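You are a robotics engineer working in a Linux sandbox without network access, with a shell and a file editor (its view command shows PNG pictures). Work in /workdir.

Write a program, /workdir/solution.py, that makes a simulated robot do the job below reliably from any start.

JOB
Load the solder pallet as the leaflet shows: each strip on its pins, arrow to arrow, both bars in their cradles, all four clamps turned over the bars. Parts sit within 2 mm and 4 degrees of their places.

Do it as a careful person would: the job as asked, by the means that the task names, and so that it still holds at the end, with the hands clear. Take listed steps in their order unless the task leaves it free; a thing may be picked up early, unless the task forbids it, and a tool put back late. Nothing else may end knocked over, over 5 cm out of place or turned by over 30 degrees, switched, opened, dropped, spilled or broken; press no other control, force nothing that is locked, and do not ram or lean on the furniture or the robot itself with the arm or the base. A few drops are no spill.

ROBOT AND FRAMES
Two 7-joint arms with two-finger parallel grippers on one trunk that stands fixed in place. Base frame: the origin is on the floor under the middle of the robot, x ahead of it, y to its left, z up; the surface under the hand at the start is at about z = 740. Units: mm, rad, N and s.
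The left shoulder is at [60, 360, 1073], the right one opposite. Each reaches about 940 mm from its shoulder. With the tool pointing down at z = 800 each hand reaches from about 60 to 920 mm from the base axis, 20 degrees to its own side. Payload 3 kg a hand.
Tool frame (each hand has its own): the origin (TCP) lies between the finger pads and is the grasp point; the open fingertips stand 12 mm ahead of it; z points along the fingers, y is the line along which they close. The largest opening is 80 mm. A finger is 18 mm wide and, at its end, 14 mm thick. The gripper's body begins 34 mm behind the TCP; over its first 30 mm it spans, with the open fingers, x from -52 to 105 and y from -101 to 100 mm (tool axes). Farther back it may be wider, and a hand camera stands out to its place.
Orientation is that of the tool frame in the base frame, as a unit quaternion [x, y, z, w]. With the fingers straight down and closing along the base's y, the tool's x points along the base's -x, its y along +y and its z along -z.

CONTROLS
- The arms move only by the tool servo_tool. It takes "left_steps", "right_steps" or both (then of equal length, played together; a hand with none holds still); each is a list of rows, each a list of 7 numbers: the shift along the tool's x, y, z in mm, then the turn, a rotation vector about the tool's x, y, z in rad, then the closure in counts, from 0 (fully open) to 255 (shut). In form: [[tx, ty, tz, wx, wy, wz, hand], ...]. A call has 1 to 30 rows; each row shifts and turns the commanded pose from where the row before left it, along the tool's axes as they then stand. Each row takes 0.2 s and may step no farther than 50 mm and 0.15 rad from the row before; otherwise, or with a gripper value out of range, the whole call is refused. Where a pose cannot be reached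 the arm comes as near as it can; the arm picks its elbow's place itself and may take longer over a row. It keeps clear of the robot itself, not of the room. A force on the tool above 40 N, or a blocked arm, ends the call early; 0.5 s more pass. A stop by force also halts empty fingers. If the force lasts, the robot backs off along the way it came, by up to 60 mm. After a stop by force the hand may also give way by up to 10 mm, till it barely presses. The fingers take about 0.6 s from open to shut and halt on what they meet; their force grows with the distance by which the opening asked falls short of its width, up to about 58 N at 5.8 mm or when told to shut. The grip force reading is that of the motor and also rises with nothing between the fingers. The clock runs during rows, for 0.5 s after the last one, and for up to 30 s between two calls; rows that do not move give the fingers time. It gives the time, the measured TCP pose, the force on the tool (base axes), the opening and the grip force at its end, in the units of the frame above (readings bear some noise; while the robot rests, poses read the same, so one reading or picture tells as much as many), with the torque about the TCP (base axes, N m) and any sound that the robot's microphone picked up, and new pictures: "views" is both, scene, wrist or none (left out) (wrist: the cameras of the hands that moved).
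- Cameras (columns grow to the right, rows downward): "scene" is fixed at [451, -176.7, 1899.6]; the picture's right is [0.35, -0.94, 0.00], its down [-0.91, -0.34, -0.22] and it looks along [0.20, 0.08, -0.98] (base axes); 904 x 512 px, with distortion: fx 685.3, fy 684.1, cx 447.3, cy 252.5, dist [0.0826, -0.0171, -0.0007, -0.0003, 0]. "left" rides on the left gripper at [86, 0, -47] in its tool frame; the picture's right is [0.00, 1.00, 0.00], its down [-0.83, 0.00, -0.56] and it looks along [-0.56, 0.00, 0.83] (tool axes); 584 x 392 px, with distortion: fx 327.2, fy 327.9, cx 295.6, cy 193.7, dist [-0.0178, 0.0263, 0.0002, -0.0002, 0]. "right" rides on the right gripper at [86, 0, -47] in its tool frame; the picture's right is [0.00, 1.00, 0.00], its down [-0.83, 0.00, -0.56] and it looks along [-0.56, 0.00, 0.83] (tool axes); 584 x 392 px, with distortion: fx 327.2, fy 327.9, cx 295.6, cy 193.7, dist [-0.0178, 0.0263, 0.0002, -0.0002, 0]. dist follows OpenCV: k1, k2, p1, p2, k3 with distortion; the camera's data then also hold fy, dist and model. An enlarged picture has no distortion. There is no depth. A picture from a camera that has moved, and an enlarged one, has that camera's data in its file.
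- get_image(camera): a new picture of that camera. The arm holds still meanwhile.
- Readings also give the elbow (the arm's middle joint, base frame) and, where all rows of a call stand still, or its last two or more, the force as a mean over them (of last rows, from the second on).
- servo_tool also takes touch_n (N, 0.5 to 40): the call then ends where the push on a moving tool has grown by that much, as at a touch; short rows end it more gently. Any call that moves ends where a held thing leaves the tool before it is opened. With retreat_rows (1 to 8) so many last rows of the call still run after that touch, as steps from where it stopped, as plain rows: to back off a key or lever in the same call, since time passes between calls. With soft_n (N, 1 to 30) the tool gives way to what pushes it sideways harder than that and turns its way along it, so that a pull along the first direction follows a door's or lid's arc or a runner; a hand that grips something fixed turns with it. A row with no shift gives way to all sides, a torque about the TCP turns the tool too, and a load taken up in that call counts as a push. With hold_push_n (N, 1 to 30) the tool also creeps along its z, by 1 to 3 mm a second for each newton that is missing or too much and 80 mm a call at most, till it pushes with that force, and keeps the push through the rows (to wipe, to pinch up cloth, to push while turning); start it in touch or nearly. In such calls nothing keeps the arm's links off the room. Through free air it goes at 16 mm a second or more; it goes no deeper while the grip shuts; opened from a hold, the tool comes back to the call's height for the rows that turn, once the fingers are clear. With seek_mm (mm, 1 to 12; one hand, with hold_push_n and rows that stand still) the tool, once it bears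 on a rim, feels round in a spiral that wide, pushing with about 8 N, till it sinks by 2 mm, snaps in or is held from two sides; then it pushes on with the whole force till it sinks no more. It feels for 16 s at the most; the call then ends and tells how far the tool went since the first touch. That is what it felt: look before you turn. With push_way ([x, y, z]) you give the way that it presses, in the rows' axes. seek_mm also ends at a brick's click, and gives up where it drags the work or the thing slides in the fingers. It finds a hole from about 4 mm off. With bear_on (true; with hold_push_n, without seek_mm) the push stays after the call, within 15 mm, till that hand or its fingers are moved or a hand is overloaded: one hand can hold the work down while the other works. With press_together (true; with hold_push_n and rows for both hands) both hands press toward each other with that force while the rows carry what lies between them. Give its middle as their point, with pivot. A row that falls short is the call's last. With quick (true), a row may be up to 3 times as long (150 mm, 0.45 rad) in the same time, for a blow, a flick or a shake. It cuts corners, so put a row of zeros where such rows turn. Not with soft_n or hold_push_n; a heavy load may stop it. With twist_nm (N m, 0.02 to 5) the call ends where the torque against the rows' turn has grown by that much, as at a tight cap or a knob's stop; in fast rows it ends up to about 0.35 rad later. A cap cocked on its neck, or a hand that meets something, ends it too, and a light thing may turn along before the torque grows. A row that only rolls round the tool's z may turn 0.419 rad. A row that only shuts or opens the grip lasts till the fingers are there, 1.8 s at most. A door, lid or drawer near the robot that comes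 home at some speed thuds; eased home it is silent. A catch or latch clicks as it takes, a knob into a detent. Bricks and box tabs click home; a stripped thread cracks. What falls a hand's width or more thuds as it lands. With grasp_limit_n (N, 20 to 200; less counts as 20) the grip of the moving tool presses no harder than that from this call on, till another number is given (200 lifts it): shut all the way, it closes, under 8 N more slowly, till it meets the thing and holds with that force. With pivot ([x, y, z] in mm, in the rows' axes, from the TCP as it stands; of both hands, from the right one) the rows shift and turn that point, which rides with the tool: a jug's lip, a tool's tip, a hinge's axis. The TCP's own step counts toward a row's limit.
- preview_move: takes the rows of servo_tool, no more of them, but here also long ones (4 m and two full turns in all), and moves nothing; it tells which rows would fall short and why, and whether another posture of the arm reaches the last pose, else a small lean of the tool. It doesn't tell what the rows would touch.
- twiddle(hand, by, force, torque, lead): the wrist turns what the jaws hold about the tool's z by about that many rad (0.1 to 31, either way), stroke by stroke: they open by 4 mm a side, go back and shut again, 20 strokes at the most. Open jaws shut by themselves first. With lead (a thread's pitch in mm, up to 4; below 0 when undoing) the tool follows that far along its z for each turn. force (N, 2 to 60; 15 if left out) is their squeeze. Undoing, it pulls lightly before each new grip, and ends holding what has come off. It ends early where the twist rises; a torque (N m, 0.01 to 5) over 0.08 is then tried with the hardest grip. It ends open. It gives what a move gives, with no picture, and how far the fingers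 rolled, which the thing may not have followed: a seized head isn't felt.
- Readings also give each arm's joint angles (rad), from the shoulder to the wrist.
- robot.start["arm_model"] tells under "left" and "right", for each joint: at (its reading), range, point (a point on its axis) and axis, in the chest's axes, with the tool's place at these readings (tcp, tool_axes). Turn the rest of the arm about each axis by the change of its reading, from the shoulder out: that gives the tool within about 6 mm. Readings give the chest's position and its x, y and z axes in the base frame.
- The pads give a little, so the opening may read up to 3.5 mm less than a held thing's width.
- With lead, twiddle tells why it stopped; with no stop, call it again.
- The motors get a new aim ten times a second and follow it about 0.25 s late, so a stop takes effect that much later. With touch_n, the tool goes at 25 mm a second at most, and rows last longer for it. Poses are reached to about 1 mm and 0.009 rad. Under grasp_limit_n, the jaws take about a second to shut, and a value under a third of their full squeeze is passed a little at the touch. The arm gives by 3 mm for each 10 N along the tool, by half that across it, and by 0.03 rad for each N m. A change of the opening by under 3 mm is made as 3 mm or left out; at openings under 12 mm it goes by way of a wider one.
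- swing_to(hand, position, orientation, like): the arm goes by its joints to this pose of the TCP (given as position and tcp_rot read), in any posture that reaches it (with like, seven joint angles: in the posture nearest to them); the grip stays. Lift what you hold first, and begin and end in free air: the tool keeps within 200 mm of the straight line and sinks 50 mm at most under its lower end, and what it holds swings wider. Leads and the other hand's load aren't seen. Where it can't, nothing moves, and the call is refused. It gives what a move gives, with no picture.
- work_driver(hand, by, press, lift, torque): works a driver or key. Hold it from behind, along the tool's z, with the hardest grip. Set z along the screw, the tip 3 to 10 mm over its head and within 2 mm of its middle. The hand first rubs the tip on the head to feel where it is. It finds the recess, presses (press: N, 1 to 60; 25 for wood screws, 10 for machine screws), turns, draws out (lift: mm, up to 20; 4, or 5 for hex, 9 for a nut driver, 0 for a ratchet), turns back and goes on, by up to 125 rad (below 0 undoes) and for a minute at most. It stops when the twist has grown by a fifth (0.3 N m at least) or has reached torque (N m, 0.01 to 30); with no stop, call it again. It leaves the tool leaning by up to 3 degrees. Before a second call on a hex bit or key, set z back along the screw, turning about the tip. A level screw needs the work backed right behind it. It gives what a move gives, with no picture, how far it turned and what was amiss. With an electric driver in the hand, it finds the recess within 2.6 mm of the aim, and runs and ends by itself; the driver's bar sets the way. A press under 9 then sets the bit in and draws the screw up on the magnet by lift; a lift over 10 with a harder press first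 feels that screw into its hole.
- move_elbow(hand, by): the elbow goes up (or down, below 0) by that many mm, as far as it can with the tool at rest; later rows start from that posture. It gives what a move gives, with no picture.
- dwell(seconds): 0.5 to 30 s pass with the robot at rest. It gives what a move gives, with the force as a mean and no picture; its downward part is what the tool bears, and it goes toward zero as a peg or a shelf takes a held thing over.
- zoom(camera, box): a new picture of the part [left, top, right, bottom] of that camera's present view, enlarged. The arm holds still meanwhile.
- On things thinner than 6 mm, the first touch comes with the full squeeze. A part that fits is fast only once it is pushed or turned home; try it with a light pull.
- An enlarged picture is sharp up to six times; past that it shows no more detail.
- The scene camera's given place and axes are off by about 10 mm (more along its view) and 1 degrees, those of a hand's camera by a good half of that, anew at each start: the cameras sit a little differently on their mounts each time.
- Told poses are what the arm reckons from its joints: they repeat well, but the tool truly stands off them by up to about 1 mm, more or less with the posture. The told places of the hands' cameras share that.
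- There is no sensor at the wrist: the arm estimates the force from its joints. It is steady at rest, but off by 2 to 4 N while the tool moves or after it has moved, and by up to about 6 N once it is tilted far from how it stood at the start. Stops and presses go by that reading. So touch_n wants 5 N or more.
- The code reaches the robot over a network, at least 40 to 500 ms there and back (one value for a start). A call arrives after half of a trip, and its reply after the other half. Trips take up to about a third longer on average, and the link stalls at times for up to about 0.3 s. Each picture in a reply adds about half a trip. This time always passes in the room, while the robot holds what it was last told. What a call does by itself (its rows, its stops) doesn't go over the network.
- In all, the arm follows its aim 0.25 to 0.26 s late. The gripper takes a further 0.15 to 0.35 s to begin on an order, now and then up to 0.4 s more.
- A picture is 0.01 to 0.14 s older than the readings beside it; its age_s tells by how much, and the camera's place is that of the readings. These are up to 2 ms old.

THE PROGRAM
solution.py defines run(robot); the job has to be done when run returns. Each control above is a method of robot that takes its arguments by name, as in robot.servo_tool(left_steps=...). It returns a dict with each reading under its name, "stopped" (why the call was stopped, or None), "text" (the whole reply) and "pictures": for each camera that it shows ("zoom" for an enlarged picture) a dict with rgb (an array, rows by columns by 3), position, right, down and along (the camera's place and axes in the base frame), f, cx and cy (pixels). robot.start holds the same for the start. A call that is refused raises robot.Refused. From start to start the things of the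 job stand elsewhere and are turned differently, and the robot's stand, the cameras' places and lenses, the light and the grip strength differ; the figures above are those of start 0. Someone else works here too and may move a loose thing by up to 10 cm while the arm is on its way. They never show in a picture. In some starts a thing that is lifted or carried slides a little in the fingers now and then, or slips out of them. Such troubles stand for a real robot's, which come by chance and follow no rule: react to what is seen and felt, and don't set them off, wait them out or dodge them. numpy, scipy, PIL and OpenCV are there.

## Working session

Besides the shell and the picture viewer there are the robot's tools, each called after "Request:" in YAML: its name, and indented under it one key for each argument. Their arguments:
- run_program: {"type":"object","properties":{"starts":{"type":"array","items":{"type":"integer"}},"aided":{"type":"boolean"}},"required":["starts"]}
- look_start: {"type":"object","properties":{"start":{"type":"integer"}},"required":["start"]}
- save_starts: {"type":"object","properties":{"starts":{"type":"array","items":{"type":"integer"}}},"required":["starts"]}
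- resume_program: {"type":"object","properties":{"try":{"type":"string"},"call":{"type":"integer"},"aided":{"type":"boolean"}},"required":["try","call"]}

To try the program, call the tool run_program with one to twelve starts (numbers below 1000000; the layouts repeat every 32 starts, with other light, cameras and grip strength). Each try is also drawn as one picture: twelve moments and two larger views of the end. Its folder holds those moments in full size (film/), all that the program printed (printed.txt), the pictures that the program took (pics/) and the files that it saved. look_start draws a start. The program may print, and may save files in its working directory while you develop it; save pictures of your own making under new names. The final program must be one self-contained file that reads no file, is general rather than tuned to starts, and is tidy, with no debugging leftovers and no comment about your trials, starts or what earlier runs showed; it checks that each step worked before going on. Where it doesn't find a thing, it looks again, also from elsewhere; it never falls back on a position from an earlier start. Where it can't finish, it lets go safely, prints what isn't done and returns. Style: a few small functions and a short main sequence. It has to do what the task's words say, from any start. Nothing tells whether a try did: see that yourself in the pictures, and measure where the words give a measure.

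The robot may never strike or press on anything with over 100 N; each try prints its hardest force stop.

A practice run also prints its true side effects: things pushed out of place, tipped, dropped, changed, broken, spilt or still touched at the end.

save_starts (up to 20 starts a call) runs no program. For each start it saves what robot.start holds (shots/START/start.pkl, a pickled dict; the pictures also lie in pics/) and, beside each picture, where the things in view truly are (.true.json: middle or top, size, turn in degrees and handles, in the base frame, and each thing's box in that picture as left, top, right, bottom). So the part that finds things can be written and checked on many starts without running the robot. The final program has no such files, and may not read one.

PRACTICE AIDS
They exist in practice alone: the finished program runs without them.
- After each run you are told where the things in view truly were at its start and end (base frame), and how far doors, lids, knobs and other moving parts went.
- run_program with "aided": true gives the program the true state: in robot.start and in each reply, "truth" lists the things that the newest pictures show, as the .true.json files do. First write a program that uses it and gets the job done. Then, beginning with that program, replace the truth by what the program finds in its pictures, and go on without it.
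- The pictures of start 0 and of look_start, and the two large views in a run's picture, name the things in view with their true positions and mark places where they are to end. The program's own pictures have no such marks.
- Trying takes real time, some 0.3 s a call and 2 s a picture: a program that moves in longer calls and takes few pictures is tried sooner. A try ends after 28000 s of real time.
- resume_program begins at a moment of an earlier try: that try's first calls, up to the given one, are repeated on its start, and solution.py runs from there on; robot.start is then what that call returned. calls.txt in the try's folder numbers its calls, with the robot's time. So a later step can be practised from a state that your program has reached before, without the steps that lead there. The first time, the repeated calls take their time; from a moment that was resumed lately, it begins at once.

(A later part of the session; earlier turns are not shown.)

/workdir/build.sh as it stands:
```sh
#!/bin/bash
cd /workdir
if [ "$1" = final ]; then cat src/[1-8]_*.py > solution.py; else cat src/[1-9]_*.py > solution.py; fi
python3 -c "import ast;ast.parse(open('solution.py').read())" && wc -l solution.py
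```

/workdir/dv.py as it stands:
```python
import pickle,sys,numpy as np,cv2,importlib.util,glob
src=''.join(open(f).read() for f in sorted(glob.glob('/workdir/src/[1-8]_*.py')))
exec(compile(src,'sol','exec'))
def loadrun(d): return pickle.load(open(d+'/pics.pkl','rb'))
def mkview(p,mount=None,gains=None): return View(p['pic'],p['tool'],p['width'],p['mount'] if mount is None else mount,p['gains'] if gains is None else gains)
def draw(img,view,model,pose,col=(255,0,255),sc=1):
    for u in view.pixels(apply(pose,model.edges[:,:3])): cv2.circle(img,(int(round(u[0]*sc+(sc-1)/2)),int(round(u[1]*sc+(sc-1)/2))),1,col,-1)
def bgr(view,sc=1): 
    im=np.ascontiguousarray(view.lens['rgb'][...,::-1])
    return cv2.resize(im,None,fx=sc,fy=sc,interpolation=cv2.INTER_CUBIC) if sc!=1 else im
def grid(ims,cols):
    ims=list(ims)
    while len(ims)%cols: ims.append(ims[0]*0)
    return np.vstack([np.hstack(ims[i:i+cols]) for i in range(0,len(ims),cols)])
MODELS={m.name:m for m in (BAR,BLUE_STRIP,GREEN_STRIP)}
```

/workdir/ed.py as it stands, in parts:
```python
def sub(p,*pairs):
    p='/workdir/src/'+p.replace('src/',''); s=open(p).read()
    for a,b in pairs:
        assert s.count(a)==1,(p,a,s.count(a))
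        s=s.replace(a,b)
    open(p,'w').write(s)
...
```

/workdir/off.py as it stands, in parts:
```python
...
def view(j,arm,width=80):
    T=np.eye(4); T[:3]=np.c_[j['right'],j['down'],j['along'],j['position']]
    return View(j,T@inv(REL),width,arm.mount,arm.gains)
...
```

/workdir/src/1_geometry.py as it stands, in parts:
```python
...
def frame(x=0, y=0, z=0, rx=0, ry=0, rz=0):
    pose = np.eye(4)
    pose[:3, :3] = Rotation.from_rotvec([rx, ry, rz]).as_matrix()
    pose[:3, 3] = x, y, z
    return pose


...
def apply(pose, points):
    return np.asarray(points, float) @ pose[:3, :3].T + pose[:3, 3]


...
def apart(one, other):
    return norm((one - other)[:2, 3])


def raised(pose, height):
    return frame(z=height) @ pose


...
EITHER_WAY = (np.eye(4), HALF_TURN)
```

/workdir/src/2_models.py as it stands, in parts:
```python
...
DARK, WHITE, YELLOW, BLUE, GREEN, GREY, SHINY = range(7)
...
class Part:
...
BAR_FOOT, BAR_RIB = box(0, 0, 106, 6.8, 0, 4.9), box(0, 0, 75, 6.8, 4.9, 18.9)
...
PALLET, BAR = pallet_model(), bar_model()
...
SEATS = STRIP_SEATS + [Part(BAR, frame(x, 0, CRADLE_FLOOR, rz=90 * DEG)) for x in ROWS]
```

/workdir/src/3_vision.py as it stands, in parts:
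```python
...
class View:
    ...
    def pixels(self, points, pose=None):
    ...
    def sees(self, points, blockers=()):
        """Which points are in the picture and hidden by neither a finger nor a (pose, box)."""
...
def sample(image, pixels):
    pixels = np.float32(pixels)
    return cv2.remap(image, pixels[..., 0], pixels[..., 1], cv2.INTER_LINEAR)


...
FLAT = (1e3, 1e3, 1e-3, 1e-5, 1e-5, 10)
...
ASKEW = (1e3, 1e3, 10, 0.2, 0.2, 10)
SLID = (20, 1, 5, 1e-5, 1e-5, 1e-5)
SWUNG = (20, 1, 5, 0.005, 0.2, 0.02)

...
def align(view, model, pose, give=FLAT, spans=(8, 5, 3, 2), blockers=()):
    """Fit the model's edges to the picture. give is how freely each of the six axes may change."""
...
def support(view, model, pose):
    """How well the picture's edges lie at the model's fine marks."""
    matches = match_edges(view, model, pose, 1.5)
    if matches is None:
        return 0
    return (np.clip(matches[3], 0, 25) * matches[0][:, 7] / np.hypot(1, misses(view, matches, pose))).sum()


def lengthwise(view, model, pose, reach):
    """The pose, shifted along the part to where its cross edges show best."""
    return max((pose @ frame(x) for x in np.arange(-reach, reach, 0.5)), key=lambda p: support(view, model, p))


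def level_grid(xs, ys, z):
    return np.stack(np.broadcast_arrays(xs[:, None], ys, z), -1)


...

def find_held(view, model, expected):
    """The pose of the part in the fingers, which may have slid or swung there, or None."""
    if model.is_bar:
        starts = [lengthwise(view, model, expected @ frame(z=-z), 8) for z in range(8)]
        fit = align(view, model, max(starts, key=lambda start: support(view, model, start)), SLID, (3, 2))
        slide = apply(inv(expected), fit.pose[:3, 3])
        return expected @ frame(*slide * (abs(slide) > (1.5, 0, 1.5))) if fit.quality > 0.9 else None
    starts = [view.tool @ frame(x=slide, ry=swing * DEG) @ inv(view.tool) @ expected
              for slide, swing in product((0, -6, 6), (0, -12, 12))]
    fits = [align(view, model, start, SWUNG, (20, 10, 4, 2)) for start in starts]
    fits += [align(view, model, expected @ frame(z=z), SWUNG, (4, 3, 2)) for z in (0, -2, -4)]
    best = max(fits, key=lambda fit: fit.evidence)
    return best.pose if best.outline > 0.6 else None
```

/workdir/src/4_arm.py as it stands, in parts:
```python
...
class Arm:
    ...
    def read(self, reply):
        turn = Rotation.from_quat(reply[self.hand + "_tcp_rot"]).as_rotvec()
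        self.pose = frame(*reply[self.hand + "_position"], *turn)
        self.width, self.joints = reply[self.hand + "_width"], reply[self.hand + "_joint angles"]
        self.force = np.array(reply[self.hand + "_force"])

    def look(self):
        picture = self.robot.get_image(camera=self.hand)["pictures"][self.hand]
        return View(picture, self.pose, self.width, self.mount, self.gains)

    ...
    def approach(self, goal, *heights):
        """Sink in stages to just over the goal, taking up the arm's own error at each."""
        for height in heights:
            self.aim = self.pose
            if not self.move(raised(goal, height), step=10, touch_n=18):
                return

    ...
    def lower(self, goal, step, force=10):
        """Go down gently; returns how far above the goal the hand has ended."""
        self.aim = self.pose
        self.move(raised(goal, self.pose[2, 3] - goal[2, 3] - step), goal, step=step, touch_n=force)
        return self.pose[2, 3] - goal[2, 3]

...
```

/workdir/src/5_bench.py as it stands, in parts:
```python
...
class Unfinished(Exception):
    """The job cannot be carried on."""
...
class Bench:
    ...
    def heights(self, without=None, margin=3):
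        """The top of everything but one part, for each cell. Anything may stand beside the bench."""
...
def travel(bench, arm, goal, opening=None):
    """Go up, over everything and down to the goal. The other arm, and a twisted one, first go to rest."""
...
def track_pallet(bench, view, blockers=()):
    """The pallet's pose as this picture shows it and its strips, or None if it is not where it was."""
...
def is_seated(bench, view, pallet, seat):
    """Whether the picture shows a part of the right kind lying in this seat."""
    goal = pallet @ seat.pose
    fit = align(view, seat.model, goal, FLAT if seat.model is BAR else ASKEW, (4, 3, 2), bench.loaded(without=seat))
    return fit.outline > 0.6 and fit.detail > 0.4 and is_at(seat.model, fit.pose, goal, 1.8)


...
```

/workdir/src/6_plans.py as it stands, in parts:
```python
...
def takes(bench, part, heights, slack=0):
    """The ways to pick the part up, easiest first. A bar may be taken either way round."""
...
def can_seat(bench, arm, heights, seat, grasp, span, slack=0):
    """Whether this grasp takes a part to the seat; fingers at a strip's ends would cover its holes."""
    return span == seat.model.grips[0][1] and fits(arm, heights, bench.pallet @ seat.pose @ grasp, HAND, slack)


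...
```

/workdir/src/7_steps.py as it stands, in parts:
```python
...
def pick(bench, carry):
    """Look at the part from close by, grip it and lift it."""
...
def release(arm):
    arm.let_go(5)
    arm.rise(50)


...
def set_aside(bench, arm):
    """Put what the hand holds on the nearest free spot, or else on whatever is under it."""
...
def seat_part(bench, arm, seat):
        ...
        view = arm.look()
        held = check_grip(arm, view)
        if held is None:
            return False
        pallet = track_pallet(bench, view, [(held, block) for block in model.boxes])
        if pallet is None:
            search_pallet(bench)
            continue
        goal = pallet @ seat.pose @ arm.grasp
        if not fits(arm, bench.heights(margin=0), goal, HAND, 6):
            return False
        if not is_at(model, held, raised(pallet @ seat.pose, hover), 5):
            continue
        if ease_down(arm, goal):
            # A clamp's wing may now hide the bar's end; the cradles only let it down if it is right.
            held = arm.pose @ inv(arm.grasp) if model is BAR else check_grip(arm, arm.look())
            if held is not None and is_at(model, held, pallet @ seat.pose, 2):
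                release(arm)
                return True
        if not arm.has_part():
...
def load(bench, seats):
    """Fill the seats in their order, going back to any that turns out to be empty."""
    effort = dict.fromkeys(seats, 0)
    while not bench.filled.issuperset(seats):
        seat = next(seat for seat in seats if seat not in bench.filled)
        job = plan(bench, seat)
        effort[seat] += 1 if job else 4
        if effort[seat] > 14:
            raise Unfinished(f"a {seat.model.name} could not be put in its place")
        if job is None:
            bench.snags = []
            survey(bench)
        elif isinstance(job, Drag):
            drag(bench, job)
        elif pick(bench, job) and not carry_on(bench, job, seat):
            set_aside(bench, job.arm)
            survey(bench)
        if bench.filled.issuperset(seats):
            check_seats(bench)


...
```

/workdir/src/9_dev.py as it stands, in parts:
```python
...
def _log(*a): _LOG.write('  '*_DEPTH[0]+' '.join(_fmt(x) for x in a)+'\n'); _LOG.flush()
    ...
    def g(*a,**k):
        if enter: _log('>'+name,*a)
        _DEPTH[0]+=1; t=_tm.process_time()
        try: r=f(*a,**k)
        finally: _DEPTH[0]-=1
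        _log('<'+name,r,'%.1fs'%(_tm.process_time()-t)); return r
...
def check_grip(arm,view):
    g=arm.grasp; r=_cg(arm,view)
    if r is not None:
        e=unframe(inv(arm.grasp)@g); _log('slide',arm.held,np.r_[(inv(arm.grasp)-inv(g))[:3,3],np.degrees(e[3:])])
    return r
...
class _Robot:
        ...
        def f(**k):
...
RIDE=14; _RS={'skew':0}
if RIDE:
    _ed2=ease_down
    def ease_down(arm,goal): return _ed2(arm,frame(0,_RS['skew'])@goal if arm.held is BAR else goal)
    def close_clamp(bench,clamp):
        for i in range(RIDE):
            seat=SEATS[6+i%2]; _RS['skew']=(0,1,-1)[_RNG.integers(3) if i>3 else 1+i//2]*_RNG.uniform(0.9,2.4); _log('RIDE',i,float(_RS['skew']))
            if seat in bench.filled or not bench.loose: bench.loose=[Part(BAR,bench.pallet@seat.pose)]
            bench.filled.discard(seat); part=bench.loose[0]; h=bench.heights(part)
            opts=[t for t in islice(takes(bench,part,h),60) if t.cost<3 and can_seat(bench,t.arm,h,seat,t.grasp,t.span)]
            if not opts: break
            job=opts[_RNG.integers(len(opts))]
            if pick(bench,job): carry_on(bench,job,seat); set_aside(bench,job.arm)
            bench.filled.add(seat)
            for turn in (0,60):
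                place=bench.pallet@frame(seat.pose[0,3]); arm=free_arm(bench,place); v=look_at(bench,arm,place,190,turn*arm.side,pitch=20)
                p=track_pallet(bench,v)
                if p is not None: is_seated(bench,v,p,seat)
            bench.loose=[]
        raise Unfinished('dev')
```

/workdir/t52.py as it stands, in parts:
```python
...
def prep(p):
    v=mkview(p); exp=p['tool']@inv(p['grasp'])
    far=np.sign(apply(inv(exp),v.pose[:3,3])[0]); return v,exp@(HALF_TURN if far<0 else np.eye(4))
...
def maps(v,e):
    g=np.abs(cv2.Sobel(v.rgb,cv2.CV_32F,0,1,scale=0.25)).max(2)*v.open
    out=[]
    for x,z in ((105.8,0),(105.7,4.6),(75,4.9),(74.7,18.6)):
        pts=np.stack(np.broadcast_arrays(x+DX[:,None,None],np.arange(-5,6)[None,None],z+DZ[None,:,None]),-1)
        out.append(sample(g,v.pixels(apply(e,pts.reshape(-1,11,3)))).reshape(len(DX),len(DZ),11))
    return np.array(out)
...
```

View /workdir/pics/t6.png

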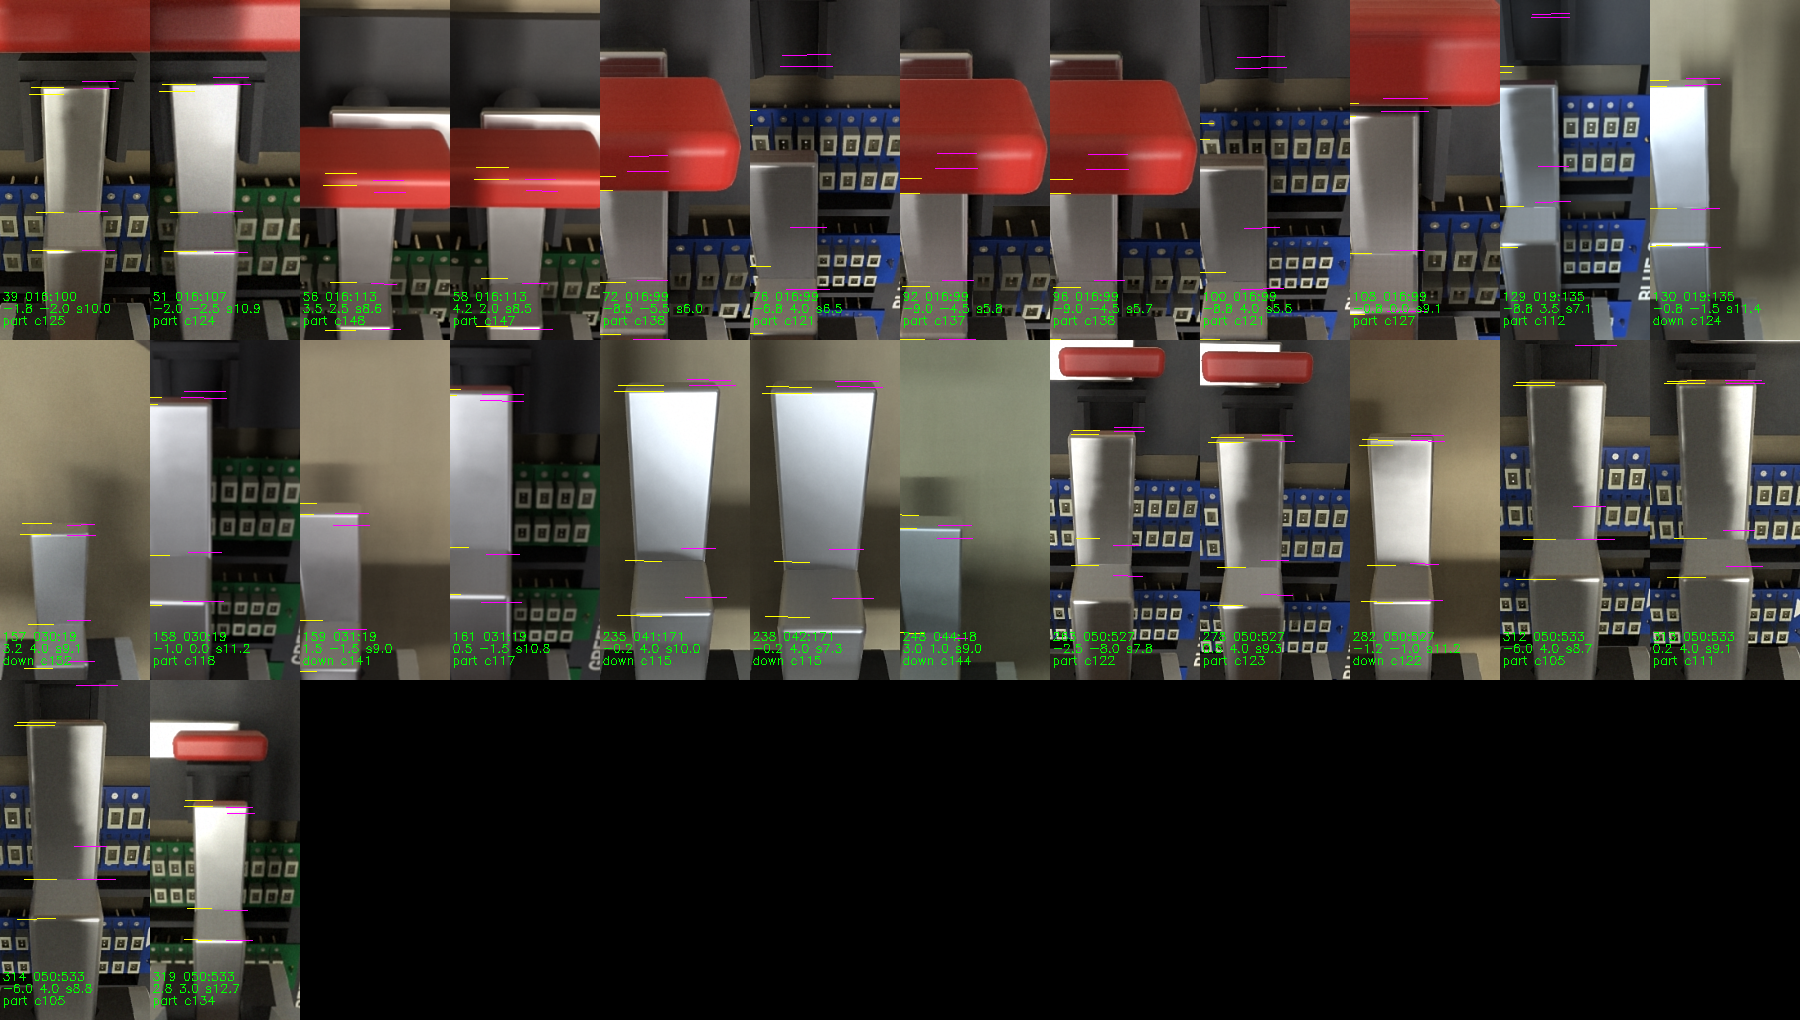

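```bash
cd /workdir && cat > t55.py <<'EOF'
from dv import *
S=pickle.load(open('/tmp/seat.pkl','rb'))
def end_of(view,pose):
    xs=np.arange(98,114,0.25)
    points=apply(pose,level_grid(xs,np.arange(-5,6),4.9))
    ray=view.pose[:3,3]-points[32,5]
    if norm(ray[:2])>ray[2] or not view.sees(points[[20,44]].reshape(-1,3)).all(): return None
    light=sample(view.shades[WHITE],view.pixels(points)).mean(1)
    fall=light[:-4]-light[4:]
    return xs[2+fall.argmax()]-106,fall.max()
G={True:[],False:[]}
for n,q in enumerate(S):
    if q['clamped'] or not(q['old'] or q['t']): continue
    v=mkview(q); goal=q['pal']@SEATS[q['k']].pose
    r=[x for x in (end_of(v,goal@t) for t in EITHER_WAY) if x]
    bad=q['t'] and q['t'][1]>769
    if bad or not r or any(abs(x[0]+0.4)>0.9 or x[1]<12 for x in r): print(n,q['run'],q['i'],'post' if q['post'] else 'chk','BAD' if bad else '',np.round(r,1).tolist())
    if not bad: G[q['post']]+=r
for k in G: print(k,len(G[k]),np.percentile(G[k],[0,1,5,50,95,99,100],axis=0).T.round(1))
EOF
python t55.py; python t51.py cl
```

```text
6 019_start129 69 post  []
25 019_start136 60 post  []
26 019_start136 63 post  []
73 029_start21 117 post  []
159 035_start157 73 post  []
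204 038_start165 131 post  []
206 038_start165 143 post  []
213 038_start167 145 post  [[1.8, 75.7]]
215 038_start167 148 chk  [[6.8, 78.7], [-4.0, 115.9]]
221 038_start170 198 post  []
226 039_start172 37 post  []
230 040_start164 128 post  []
232 040_start164 140 post  []
256 041_start171 27 post  []
261 042_start171 20 post  []
297 050_start527 86 post BAD [[2.8, 167.8]]
298 050_start527 87 chk BAD [[5.5, 100.4]]
299 050_start527 88 chk BAD [[7.2, 37.6]]
314 050_start527 132 post BAD [[3.8, 91.0]]
315 050_start527 133 chk BAD [[7.0, 84.4]]
316 050_start527 134 chk BAD [[2.0, 1.7]]
317 050_start527 137 chk BAD [[7.0, 83.1]]
318 050_start527 138 chk BAD [[1.0, 1.3]]
342 050_start533 82 post  []
348 050_start533 93 post  []
351 050_start533 102 post BAD [[3.5, 97.5]]
352 050_start533 103 chk BAD [[7.0, 127.3]]
353 050_start533 104 chk BAD [[-5.8, 123.2]]
354 050_start533 109 post BAD [[3.2, 143.1]]
355 050_start533 110 chk BAD [[7.2, 51.1]]
356 050_start533 111 chk BAD [[-6.8, 122.4]]
360 050_start533 119 chk BAD [[6.2, 0.9]]
361 050_start533 120 chk BAD [[4.5, 35.3]]
386 050_start536 53 post  []
387 050_start536 56 post BAD [[1.5, 170.7]]
389 050_start536 59 chk BAD [[6.8, 96.7], [-3.2, 146.7]]
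390 050_start536 60 chk BAD [[5.0, 155.4]]
392 050_start536 71 post BAD [[1.5, 183.5]]
394 050_start536 74 chk BAD [[6.8, 79.1], [-3.2, 130.2]]
395 050_start536 75 chk BAD [[5.0, 152.1]]
397 050_start536 86 post BAD [[1.5, 178.0]]
399 050_start536 89 chk BAD [[6.8, 83.9], [-3.2, 130.4]]
400 050_start536 90 chk BAD [[5.0, 148.9]]
True 84 [[ -1.   -1.   -0.8   0.    0.2   0.5   1.8]
 [ 64.1  73.3  81.8 144.6 179.6 184.4 191.3]]
False 300 [[ -4.   -1.   -1.   -0.4   0.2   0.2   6.8]
 [ 50.7  54.1  62.   89.9 133.6 152.6 155.9]]
```

View /workdir/pics/t6.png

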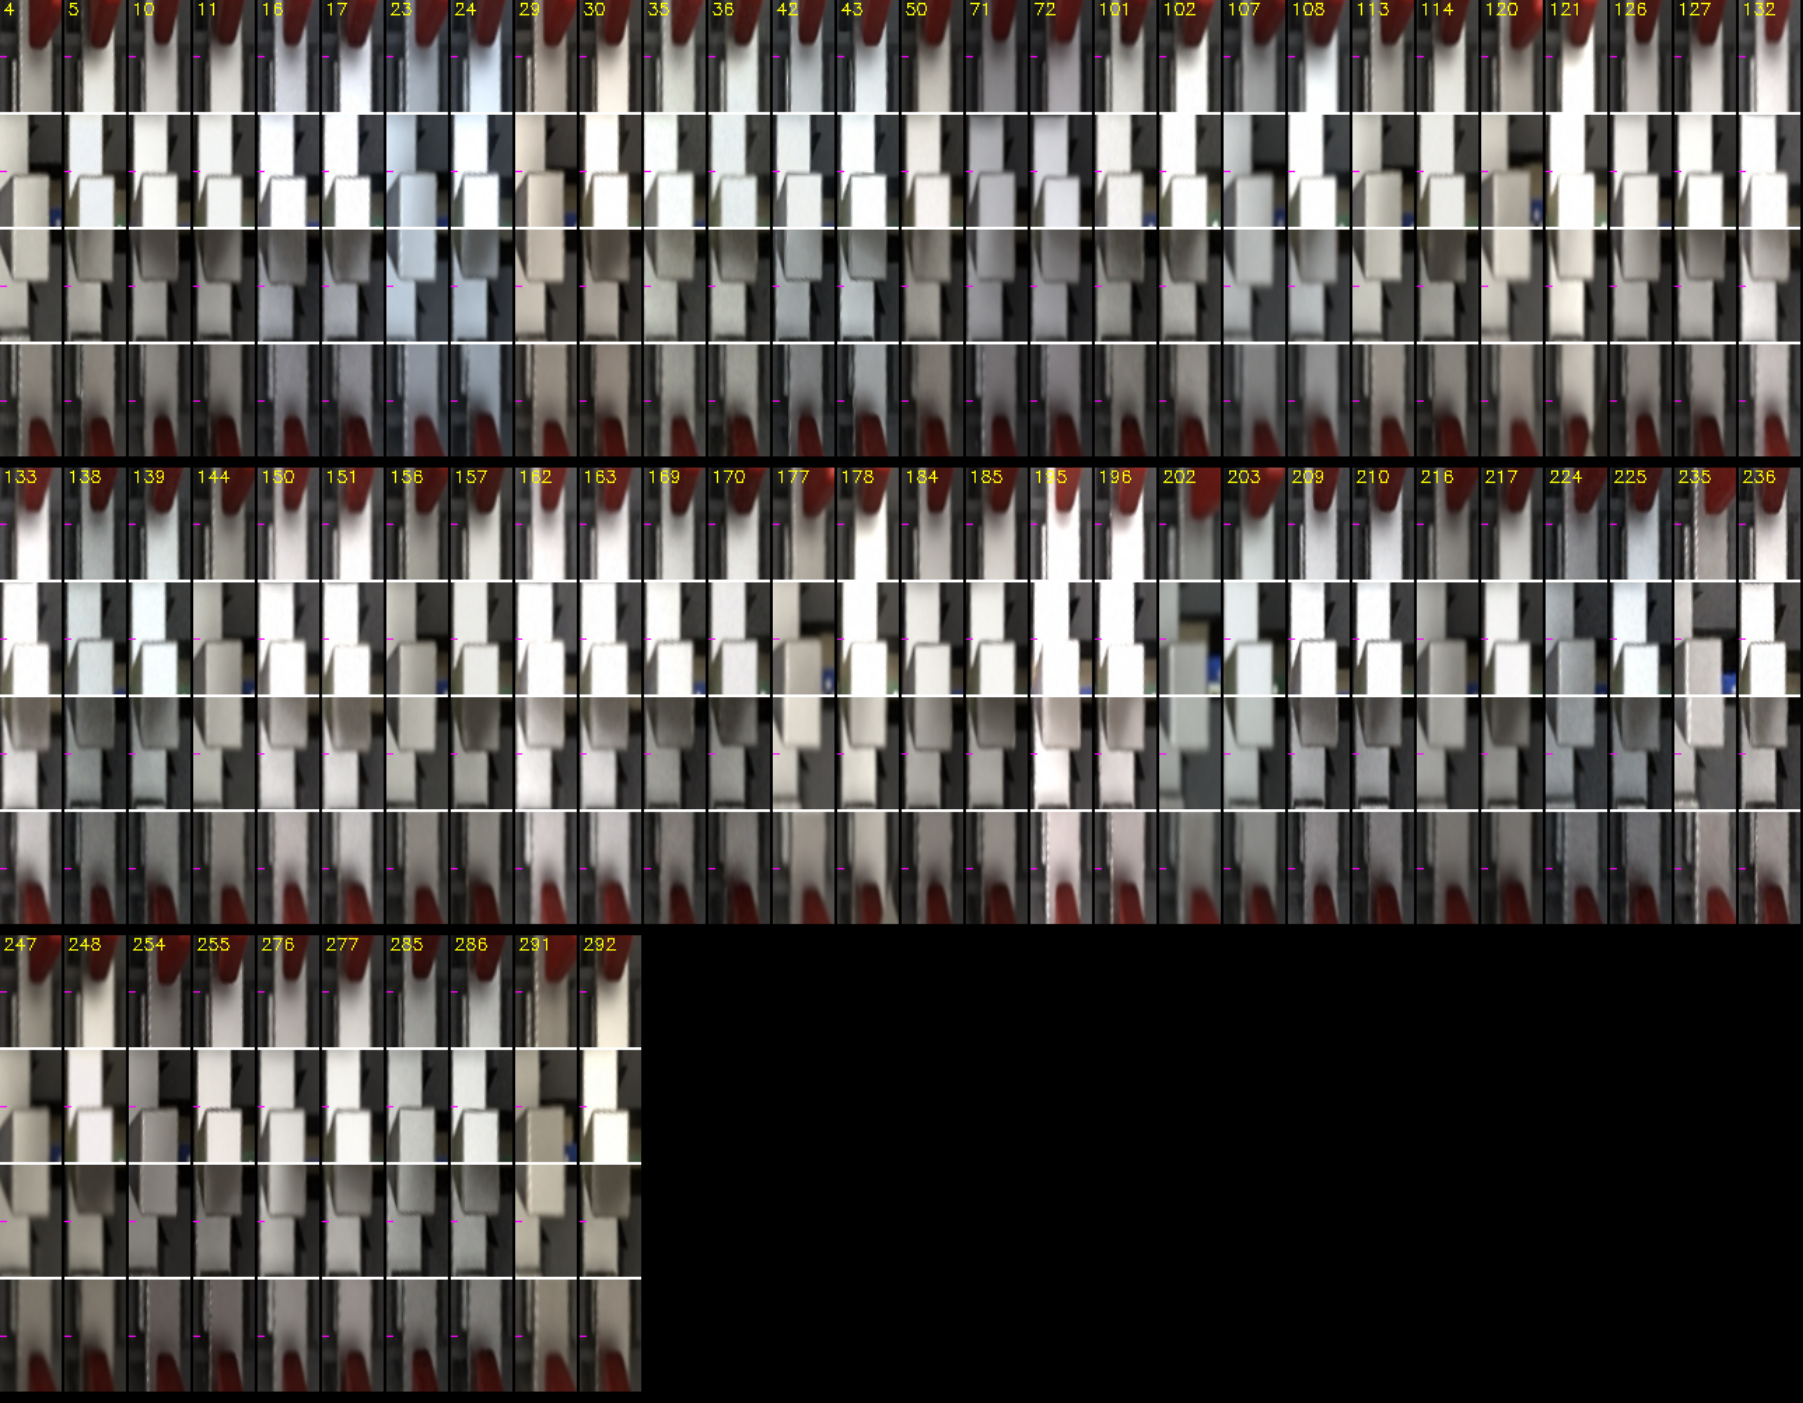

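```bash
cd /workdir && cp -r src src_v48 && cat ed.py mkresume.py && cat > t56.py <<'EOF'
from ed import *
sub('src/3_vision.py',
("SLID = (20, 1, 5, 1e-5, 1e-5, 1e-5)\n","SIDEWAYS = (1e-3, 1, 1e-3, 1e-5, 1e-5, 1e-5)\n"),
('''def find_held(view, model, expected):
    """The pose of the part in the fingers, which may have slid or swung there, or None."""
    if model.is_bar:
        starts = [lengthwise(view, model, expected @ frame(z=-z), 8) for z in range(8)]
        fit = align(view, model, max(starts, key=lambda start: support(view, model, start)), SLID, (3, 2))
        slide = apply(inv(expected), fit.pose[:3, 3])
        return expected @ frame(*slide * (abs(slide) > (1.5, 0, 1.5))) if fit.quality > 0.9 else None
''','''def overhangs(view, pose):
    """For each end of a cradled bar that the picture shows from above, how far it lies beyond the pose's."""
    _, (length, _, top) = BAR_FOOT
    offsets = np.arange(-8, 8, 0.25)
    for turn in EITHER_WAY:
        points = apply(pose @ turn, level_grid(length + offsets, np.arange(-5, 6), top))
        ray = view.pose[:3, 3] - points.mean((0, 1))
        if norm(ray[:2]) < ray[2] and view.sees(points[abs(offsets) < 3].reshape(-1, 3)).all():
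            light = sample(view.shades[WHITE], view.pixels(points)).mean(1)
            fall = light[:-4] - light[4:]
            yield offsets[2 + fall.argmax()] if fall.max() > 15 else np.inf


def find_held_bar(view, model, expected):
    """Slide the bar to where all four edges across its near end show; it mirrors things, so any colour counts."""
    end = np.sign(apply(inv(expected), view.pose[:3, 3])[0])
    marks = model.edges[(model.edges[:, 6] == SHINY) & (model.edges[:, 3] == end), :3] - [end * BAR.bevel / 2, 0, 0]
    slides = np.array(list(product(np.arange(-10, 10, 0.25), [0], np.arange(-8, 8, 0.5))))
    steps = abs(cv2.Sobel(view.rgb, -1, 0, 1, scale=1 / 8)).max(2) * view.open
    scores = np.log1p(sample(steps, view.pixels(apply(expected, marks + slides[:, None])))).mean(1)
    slide = slides[np.argmax(scores - 0.012 * norm(slides, axis=1))]
    fit = align(view, model, expected @ frame(*slide), SIDEWAYS, (3, 2))
    return fit.pose @ frame(z=-max(slide[2], 0)) if fit.quality > 0.9 else None


def find_held(view, model, expected):
    """The pose of the part in the fingers, which may have slid or swung there, or None."""
    if model.is_bar:
        return find_held_bar(view, model, expected)
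'''))
sub('src/5_bench.py',
('''    goal = pallet @ seat.pose
    fit = align(view, seat.model, goal, FLAT''','''    goal = pallet @ seat.pose
    if seat.model is BAR and not bench.shut and not all(-1.6 < length < 1 for length in overhangs(view, goal)):
        return False
    fit = align(view, seat.model, goal, FLAT'''))
sub('src/7_steps.py',("effort[seat] > 14","effort[seat] > 20"))
EOF
python t56.py && cat > t57.py <<'EOF'
from t52 import *
M=pickle.load(open('/tmp/maps.pkl','rb'))
import time
E=[];t=time.time()
for n,(p,q) in enumerate(zip(D,M)):
    if q['run'][:3] in('014','016'): continue
    v,e=prep(p); m=MODELS['bar']; f=find_held(v,m,e)
    s=None if f is None else apply(inv(e),f[:3,3])
    tr=None
    for b in p.get('truth') or []:
        if 'bar' in b['name'] and norm(np.array(b['centre'])[:2]-e[:2,3])<15: tr=(apply(inv(e),b['centre'])-[0,0,9.5])
    if s is not None and tr is not None: E.append(s-tr)
    if s is None or abs(s[0]-1)>1.6 or s[2]<-0.6: print(n,q['run'],q['i'],q['tag'],'red %.1f'%q['red'],None if s is None else s.round(1),None if tr is None else tr.round(1))
print(np.median(E,0),np.percentile(np.array(E)[:,0],[0,5,25,50,75,95,100]),time.time()-t)
EOF
python t57.py
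```

```text
def sub(p,*pairs):
    p='/workdir/src/'+p.replace('src/',''); s=open(p).read()
    for a,b in pairs:
        assert s.count(a)==1,(p,a,s.count(a))
        s=s.replace(a,b)
    open(p,'w').write(s)
def func(p,name,new):
    """replace a top-level def/class by new text"""
    import re
    p='/workdir/src/'+p.replace('src/',''); s=open(p).read()
    m=re.search(r'^(def|class) %s\b.*?(?=^\S|\Z)'%name,s,re.S|re.M); assert m,name
    s=s[:m.start()]+(new.strip('\n')+'\n\n\n' if new else '')+s[m.end():]
    open(p,'w').write(s.rstrip('\n')+'\n')
import pickle,sys,re
s=open('src/9_dev.py').read(); v=None
if len(sys.argv)>1:
    R=pickle.load(open('runs/%s/pics.pkl'%sys.argv[1],'rb')); v={'filled':[int(c) for c in sys.argv[2]]}
    for p in R['pics']:
        if p['table'] is not None: v[p['hand']]=[[float(x) for x in p[k]] for k in ('mount','gains','table')]
open('src/9_dev.py','w').write(re.sub(r'^RESUME=.*','RESUME=%r'%v,s,flags=re.M))
120 019_start129 71 seat_part red -3.8 [-3.5  0.5  0. ] None
126 019_start135 53 seat_part red 0.7 [ 0.5 -0.  -1.5] None
127 019_start135 54 seat_part red -0.2 [-0.5  0.2 -1.5] None
128 019_start135 55 seat_part red -0.9 [-1.3  0.  -2. ] None
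129 019_start135 56 seat_part red nan [-7.5 -0.1  0. ] None
130 019_start135 57 /put_down red nan [-0.8  0.  -1.5] None
139 019_start136 62 seat_part red 6.2 [ 0.2  0.4 -1. ] None
141 019_start140 75 seat_part red 1.1 [ 0.5 -0.1 -1. ] None
157 030_start19 9 /put_down red nan [3.  0.1 0. ] None
158 030_start19 18 seat_part red 7.0 [-1.3  0.1 -0.5] None
159 031_start19 9 /put_down red nan [ 1.7 -0.4 -1.5] None
161 031_start19 19 seat_part red 6.7 [ 0.5 -0.3 -1.5] None
162 032_start19 9 /put_down red nan [-4.3  0.8 -0.5] None
163 032_start19 18 seat_part red 7.3 [ 1.  -0.1 -1.5] None
168 033_start152 61 seat_part red 4.6 [ 4.7  0.1 -0. ] None
185 033_start157 56 seat_part red 0.8 [-0.  -0.1 -1. ] None
197 035_start157 72 seat_part red 1.1 [ 0.2  0.1 -1.5] None
207 038_start161 128 seat_part red 7.4 [-0.8  0.5  0. ] None
210 038_start163 142 seat_part red -2.2 [-2.8  0.4 -1. ] None
211 038_start163 143 seat_part red 0.8 [ 0.2  0.2 -1.5] None
212 038_start163 144 seat_part red 0.9 [ 0.2  0.1 -1.5] None
213 038_start163 145 seat_part red 0.8 [ 0.2  0.2 -1.5] None
221 038_start170 166 seat_part red 1.4 [-0.3  0.  -4. ] None
222 038_start170 194 seat_part red 4.4 [ 3.7 -0.   0. ] None
223 038_start170 195 seat_part red 0.3 [-0.5 -0.1 -2. ] None
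224 038_start170 196 seat_part red 0.5 [-0.5 -0.3 -2. ] None
225 038_start170 197 seat_part red 0.2 [-0.8 -0.  -2.5] None
232 040_start168 144 seat_part red 0.8 [ 0.2  0.8 -1.5] None
243 043_start174 60 seat_part red 9.2 [ 0.2  0.3 -1. ] None
245 044_start156 68 /put_down red nan [-0.5 -0.  -1. ] None
248 044_start18 82 /put_down red nan [ 3.  -0.2  0. ] None
263 050_start527 84 seat_part red 10.2 [-0.7  0.4  0. ] [1.7 1.  9.7]
266 050_start527 91 seat_part red 2.8 [ 3.2 -0.1  0. ] [4.2 0.3 2.1]
267 050_start527 92 seat_part red 2.8 [ 3.5 -0.1  0. ] [4.  0.2 1. ]
273 050_start527 115 seat_part red 0.5 None [ 6.7  1.  10.9]
282 050_start527 168 /put_down red nan [-1.3  0.2 -1.5] [ 0.7 -0.1  2.3]
290 050_start533 98 seat_part red 2.2 [3.2 0.1 0. ] [2.5 0.2 3.3]
291 050_start533 99 seat_part red 1.9 [3.2 0.2 0. ] [2.4 0.2 2.8]
292 050_start533 100 seat_part red 2.2 [3.2 0.3 0. ] [3.1 0.1 2.6]
293 050_start533 101 seat_part red 2.0 [3.  0.3 0. ] [2.9 0.6 2.4]
296 050_start533 108 seat_part red 3.2 [4.5 0.8 0. ] [4.  0.7 0.6]
305 050_start533 133 seat_part red 3.0 [ 3.  -0.2  0. ] [ 3.6 -0.5  0.2]
306 050_start533 134 seat_part red 2.7 [3.5 0.5 0. ] [ 2.8  0.1 -0.3]
307 050_start533 135 seat_part red 2.6 [3.2 0.6 0. ] [ 3.  -0.2  0.4]
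312 050_start533 152 seat_part red nan [-5.3 -0.1  0. ] [-6.   0.4  1.6]
314 050_start533 154 seat_part red nan [-5.5 -0.   0. ] [-6.1  0.6  2.2]
318 050_start533 161 seat_part red 2.1 [ 2.7 -0.2  0. ] [ 2.2 -0.7  2.5]
321 050_start533 164 /put_down red nan [ 2.7 -0.3  0. ] [ 2.6 -0.8  2.4]
[ 0.12881496  0.00944941 -1.1768901 ] [-4.25598006 -0.92420566 -0.31504332  0.12881496  0.41140998  1.07180964
  1.53406681] 14.548580408096313
```

```bash
cd /workdir && python - <<'EOF'
s=open('src/9_dev.py').read()
s=s[:s.index('RIDE=14')]+'''RIDE=26
if RIDE:
    def close_clamp(bench,clamp):
        for i in range(RIDE):
            seat=SEATS[6+i%2]; skew=_RNG.uniform(-2.6,2.6)
            bench.loose=[Part(BAR,bench.pallet@seat.pose)]
            bench.filled.discard(seat); part=bench.loose[0]; h=bench.heights(part)
            opts=[t for t in islice(takes(bench,part,h),60) if t.cost<3 and can_seat(bench,t.arm,h,seat,t.grasp,t.span)]
            job=opts[_RNG.integers(len(opts))]; arm=job.arm
            if not pick(bench,job): _log('CAPT nopick'); break
            travel(bench,arm,raised(bench.pallet@seat.pose@arm.grasp,40)); view=arm.look(); g=arm.grasp
            held=check_grip(arm,view)
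            if held is None: _log('CAPT noheld'); set_aside(bench,arm); break
            pallet=track_pallet(bench,view,[(held,b) for b in BAR.boxes]); home=pallet@seat.pose
            near=np.sign(apply(inv(held),view.pose[:3,3])[0]); slide=near*(g@inv(arm.grasp))[0,3]
            goal=home@frame(near*skew)@arm.grasp
            arm.approach(goal,18,13,8.5); un=arm.force; gap=arm.lower(raised(goal,-1),1.2,18); push=(arm.force-un)@home[:3,:3]*[near,1,1]
            at=near*(inv(home)@arm.pose@inv(arm.grasp))[0,3]
            release(arm); view=arm.look(); p2=track_pallet(bench,view,[(home,b) for b in BAR.boxes])
            t=[x['foot_top_z'][1] for x in _ST['truth'] if 'bar' in x['name'] and norm(np.array(x['centre'])[:2]-home[:2,3])<25]
            _log('CAPT',arm.hand,'skew %.1f at %.1f slide %.1f gap %.1f'%(skew,at,slide,gap),push.round(0),'top',t,'over',np.array(list(overhangs(view,p2@seat.pose))),is_seated(bench,view,p2,seat),'moved %.1f'%apart(p2,pallet))
            bench.filled.add(seat)
        raise Unfinished('dev')
'''
open('src/9_dev.py','w').write(s)
EOF
./build.sh
```

```text
1632 solution.py
```

Request:
run_program:
  starts: [536,527]
  aided: true

```text
start 536: the program ran to its end; ended at 1226 s after 561 calls; force stops 0; side effects: none; picture: runs/051_start536/film.png
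truly, at the start (base frame, mm): green socket strip middle [657.0, 125.0, 748.0], turned 4.0 degrees; green socket strip middle [759.0, -433.0, 748.0], turned -40.0 degrees; green socket strip middle [574.0, 59.0, 748.0], turned 92.0 degrees; blue socket strip middle [684.0, -308.0, 748.0], turned 77.0 degrees; blue socket strip middle [789.0, 95.0, 748.0], turned -64.0 degrees; blue socket strip middle [868.0, -469.0, 748.0], turned -7.0 degrees; hold-down bar middle [725.0, 286.0, 749.0], turned 126.0 degrees; hold-down bar middle [602.0, -419.0, 749.0], turned 31.0 degrees; front right turn clamp middle [658.0, -239.0, 774.0], turned to 0.0 degrees (shut 0.0, open 90.0); front left turn clamp middle [658.0, -1.0, 774.0], turned to 0.0 degrees (shut 0.0, open 90.0); black solder pallet middle [715.0, -120.0, 752.0], turned -90.0 degrees; back right turn clamp middle [778.0, -239.0, 774.0], turned to 0.0 degrees (shut 0.0, open 90.0); back left turn clamp middle [778.0, -1.0, 774.0], turned to 0.0 degrees (shut 0.0, open 90.0)
truly, at the end (base frame, mm): green socket strip middle [653.0, -120.0, 751.0], turned -90.0 degrees; green socket strip middle [653.0, -178.0, 751.0], turned -90.0 degrees; green socket strip middle [654.0, -62.0, 751.0], turned -90.0 degrees; blue socket strip middle [774.0, -62.0, 751.0], turned -90.0 degrees; blue socket strip middle [774.0, -120.0, 751.0], turned -90.0 degrees; blue socket strip middle [773.0, -179.0, 751.0], turned -90.0 degrees; hold-down bar middle [653.0, -120.0, 769.0], turned 90.0 degrees; hold-down bar middle [774.0, -120.0, 769.0], turned 90.0 degrees; front right turn clamp middle [655.0, -239.0, 774.0], turned to 0.0 degrees (shut 0.0, open 90.0)
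truly, parts that move: front right turn clamp turns from 0 (shut) to 90 (open) degrees: 0 at the start, 0 to 0 on the way, 0 at the end; front left turn clamp turns from 0 (shut) to 90 (open) degrees: 0 at the start, 0 to 0 on the way, 0 at the end; back right turn clamp turns from 0 (shut) to 90 (open) degrees: 0 at the start, 0 to 0 on the way, 0 at the end; back left turn clamp turns from 0 (shut) to 90 (open) degrees: 0 at the start, 0 to 0 on the way, 0 at the end
Stopped: dev
Not done: a bar is not in its place; a clamp is not turned over its bar; a clamp is not turned over its bar; a clamp is not turned over its bar; a clamp is not turned over its bar

start 527: the program ran to its end; ended at 1436 s after 674 calls; force stops 0; side effects: none; picture: runs/051_start527/film.png
truly, at the start (base frame, mm): green socket strip middle [706.0, 112.0, 748.0], turned 101.0 degrees; green socket strip middle [824.0, -280.0, 748.0], turned -128.0 degrees; green socket strip middle [665.0, 223.0, 748.0], turned -178.0 degrees; blue socket strip middle [544.0, -151.0, 748.0], turned -177.0 degrees; blue socket strip middle [844.0, 147.0, 748.0], turned 28.0 degrees; blue socket strip middle [753.0, -453.0, 748.0], turned 175.0 degrees; hold-down bar middle [610.0, 399.0, 749.0], turned 91.0 degrees; hold-down bar middle [620.0, -391.0, 749.0], turned 52.0 degrees; front right turn clamp middle [658.0, -189.0, 774.0], turned to 0.0 degrees (shut 0.0, open 90.0); black solder pallet middle [715.0, -70.0, 752.0], turned -90.0 degrees; back right turn clamp middle [778.0, -189.0, 774.0], turned to 0.0 degrees (shut 0.0, open 90.0); front left turn clamp middle [658.0, 49.0, 774.0], turned to 0.0 degrees (shut 0.0, open 90.0); back left turn clamp middle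 [778.0, 49.0, 774.0], turned to 0.0 degrees (shut 0.0, open 90.0)
truly, at the end (base frame, mm): green socket strip middle [656.0, -12.0, 751.0], turned -90.0 degrees; green socket strip middle [657.0, -129.0, 751.0], turned -90.0 degrees; green socket strip middle [656.0, -70.0, 751.0], turned -90.0 degrees; blue socket strip middle [776.0, -12.0, 751.0], turned -90.0 degrees; blue socket strip middle [777.0, -128.0, 751.0], turned -90.0 degrees; blue socket strip middle [776.0, -70.0, 751.0], turned -89.0 degrees; hold-down bar middle [657.0, -70.0, 769.0], turned 90.0 degrees; hold-down bar middle [776.0, -70.0, 769.0], turned 90.0 degrees
truly, parts that move: front right turn clamp turns from 0 (shut) to 90 (open) degrees: 0 at the start, 0 to 0 on the way, 0 at the end; back right turn clamp turns from 0 (shut) to 90 (open) degrees: 0 at the start, 0 to 0 on the way, 0 at the end; front left turn clamp turns from 0 (shut) to 90 (open) degrees: 0 at the start, 0 to 0 on the way, 0 at the end; back left turn clamp turns from 0 (shut) to 90 (open) degrees: 0 at the start, 0 to 0 on the way, 0 at the end
Stopped: dev
Not done: a clamp is not turned over its bar; a clamp is not turned over its bar; a clamp is not turned over its bar; a clamp is not turned over its bar
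```

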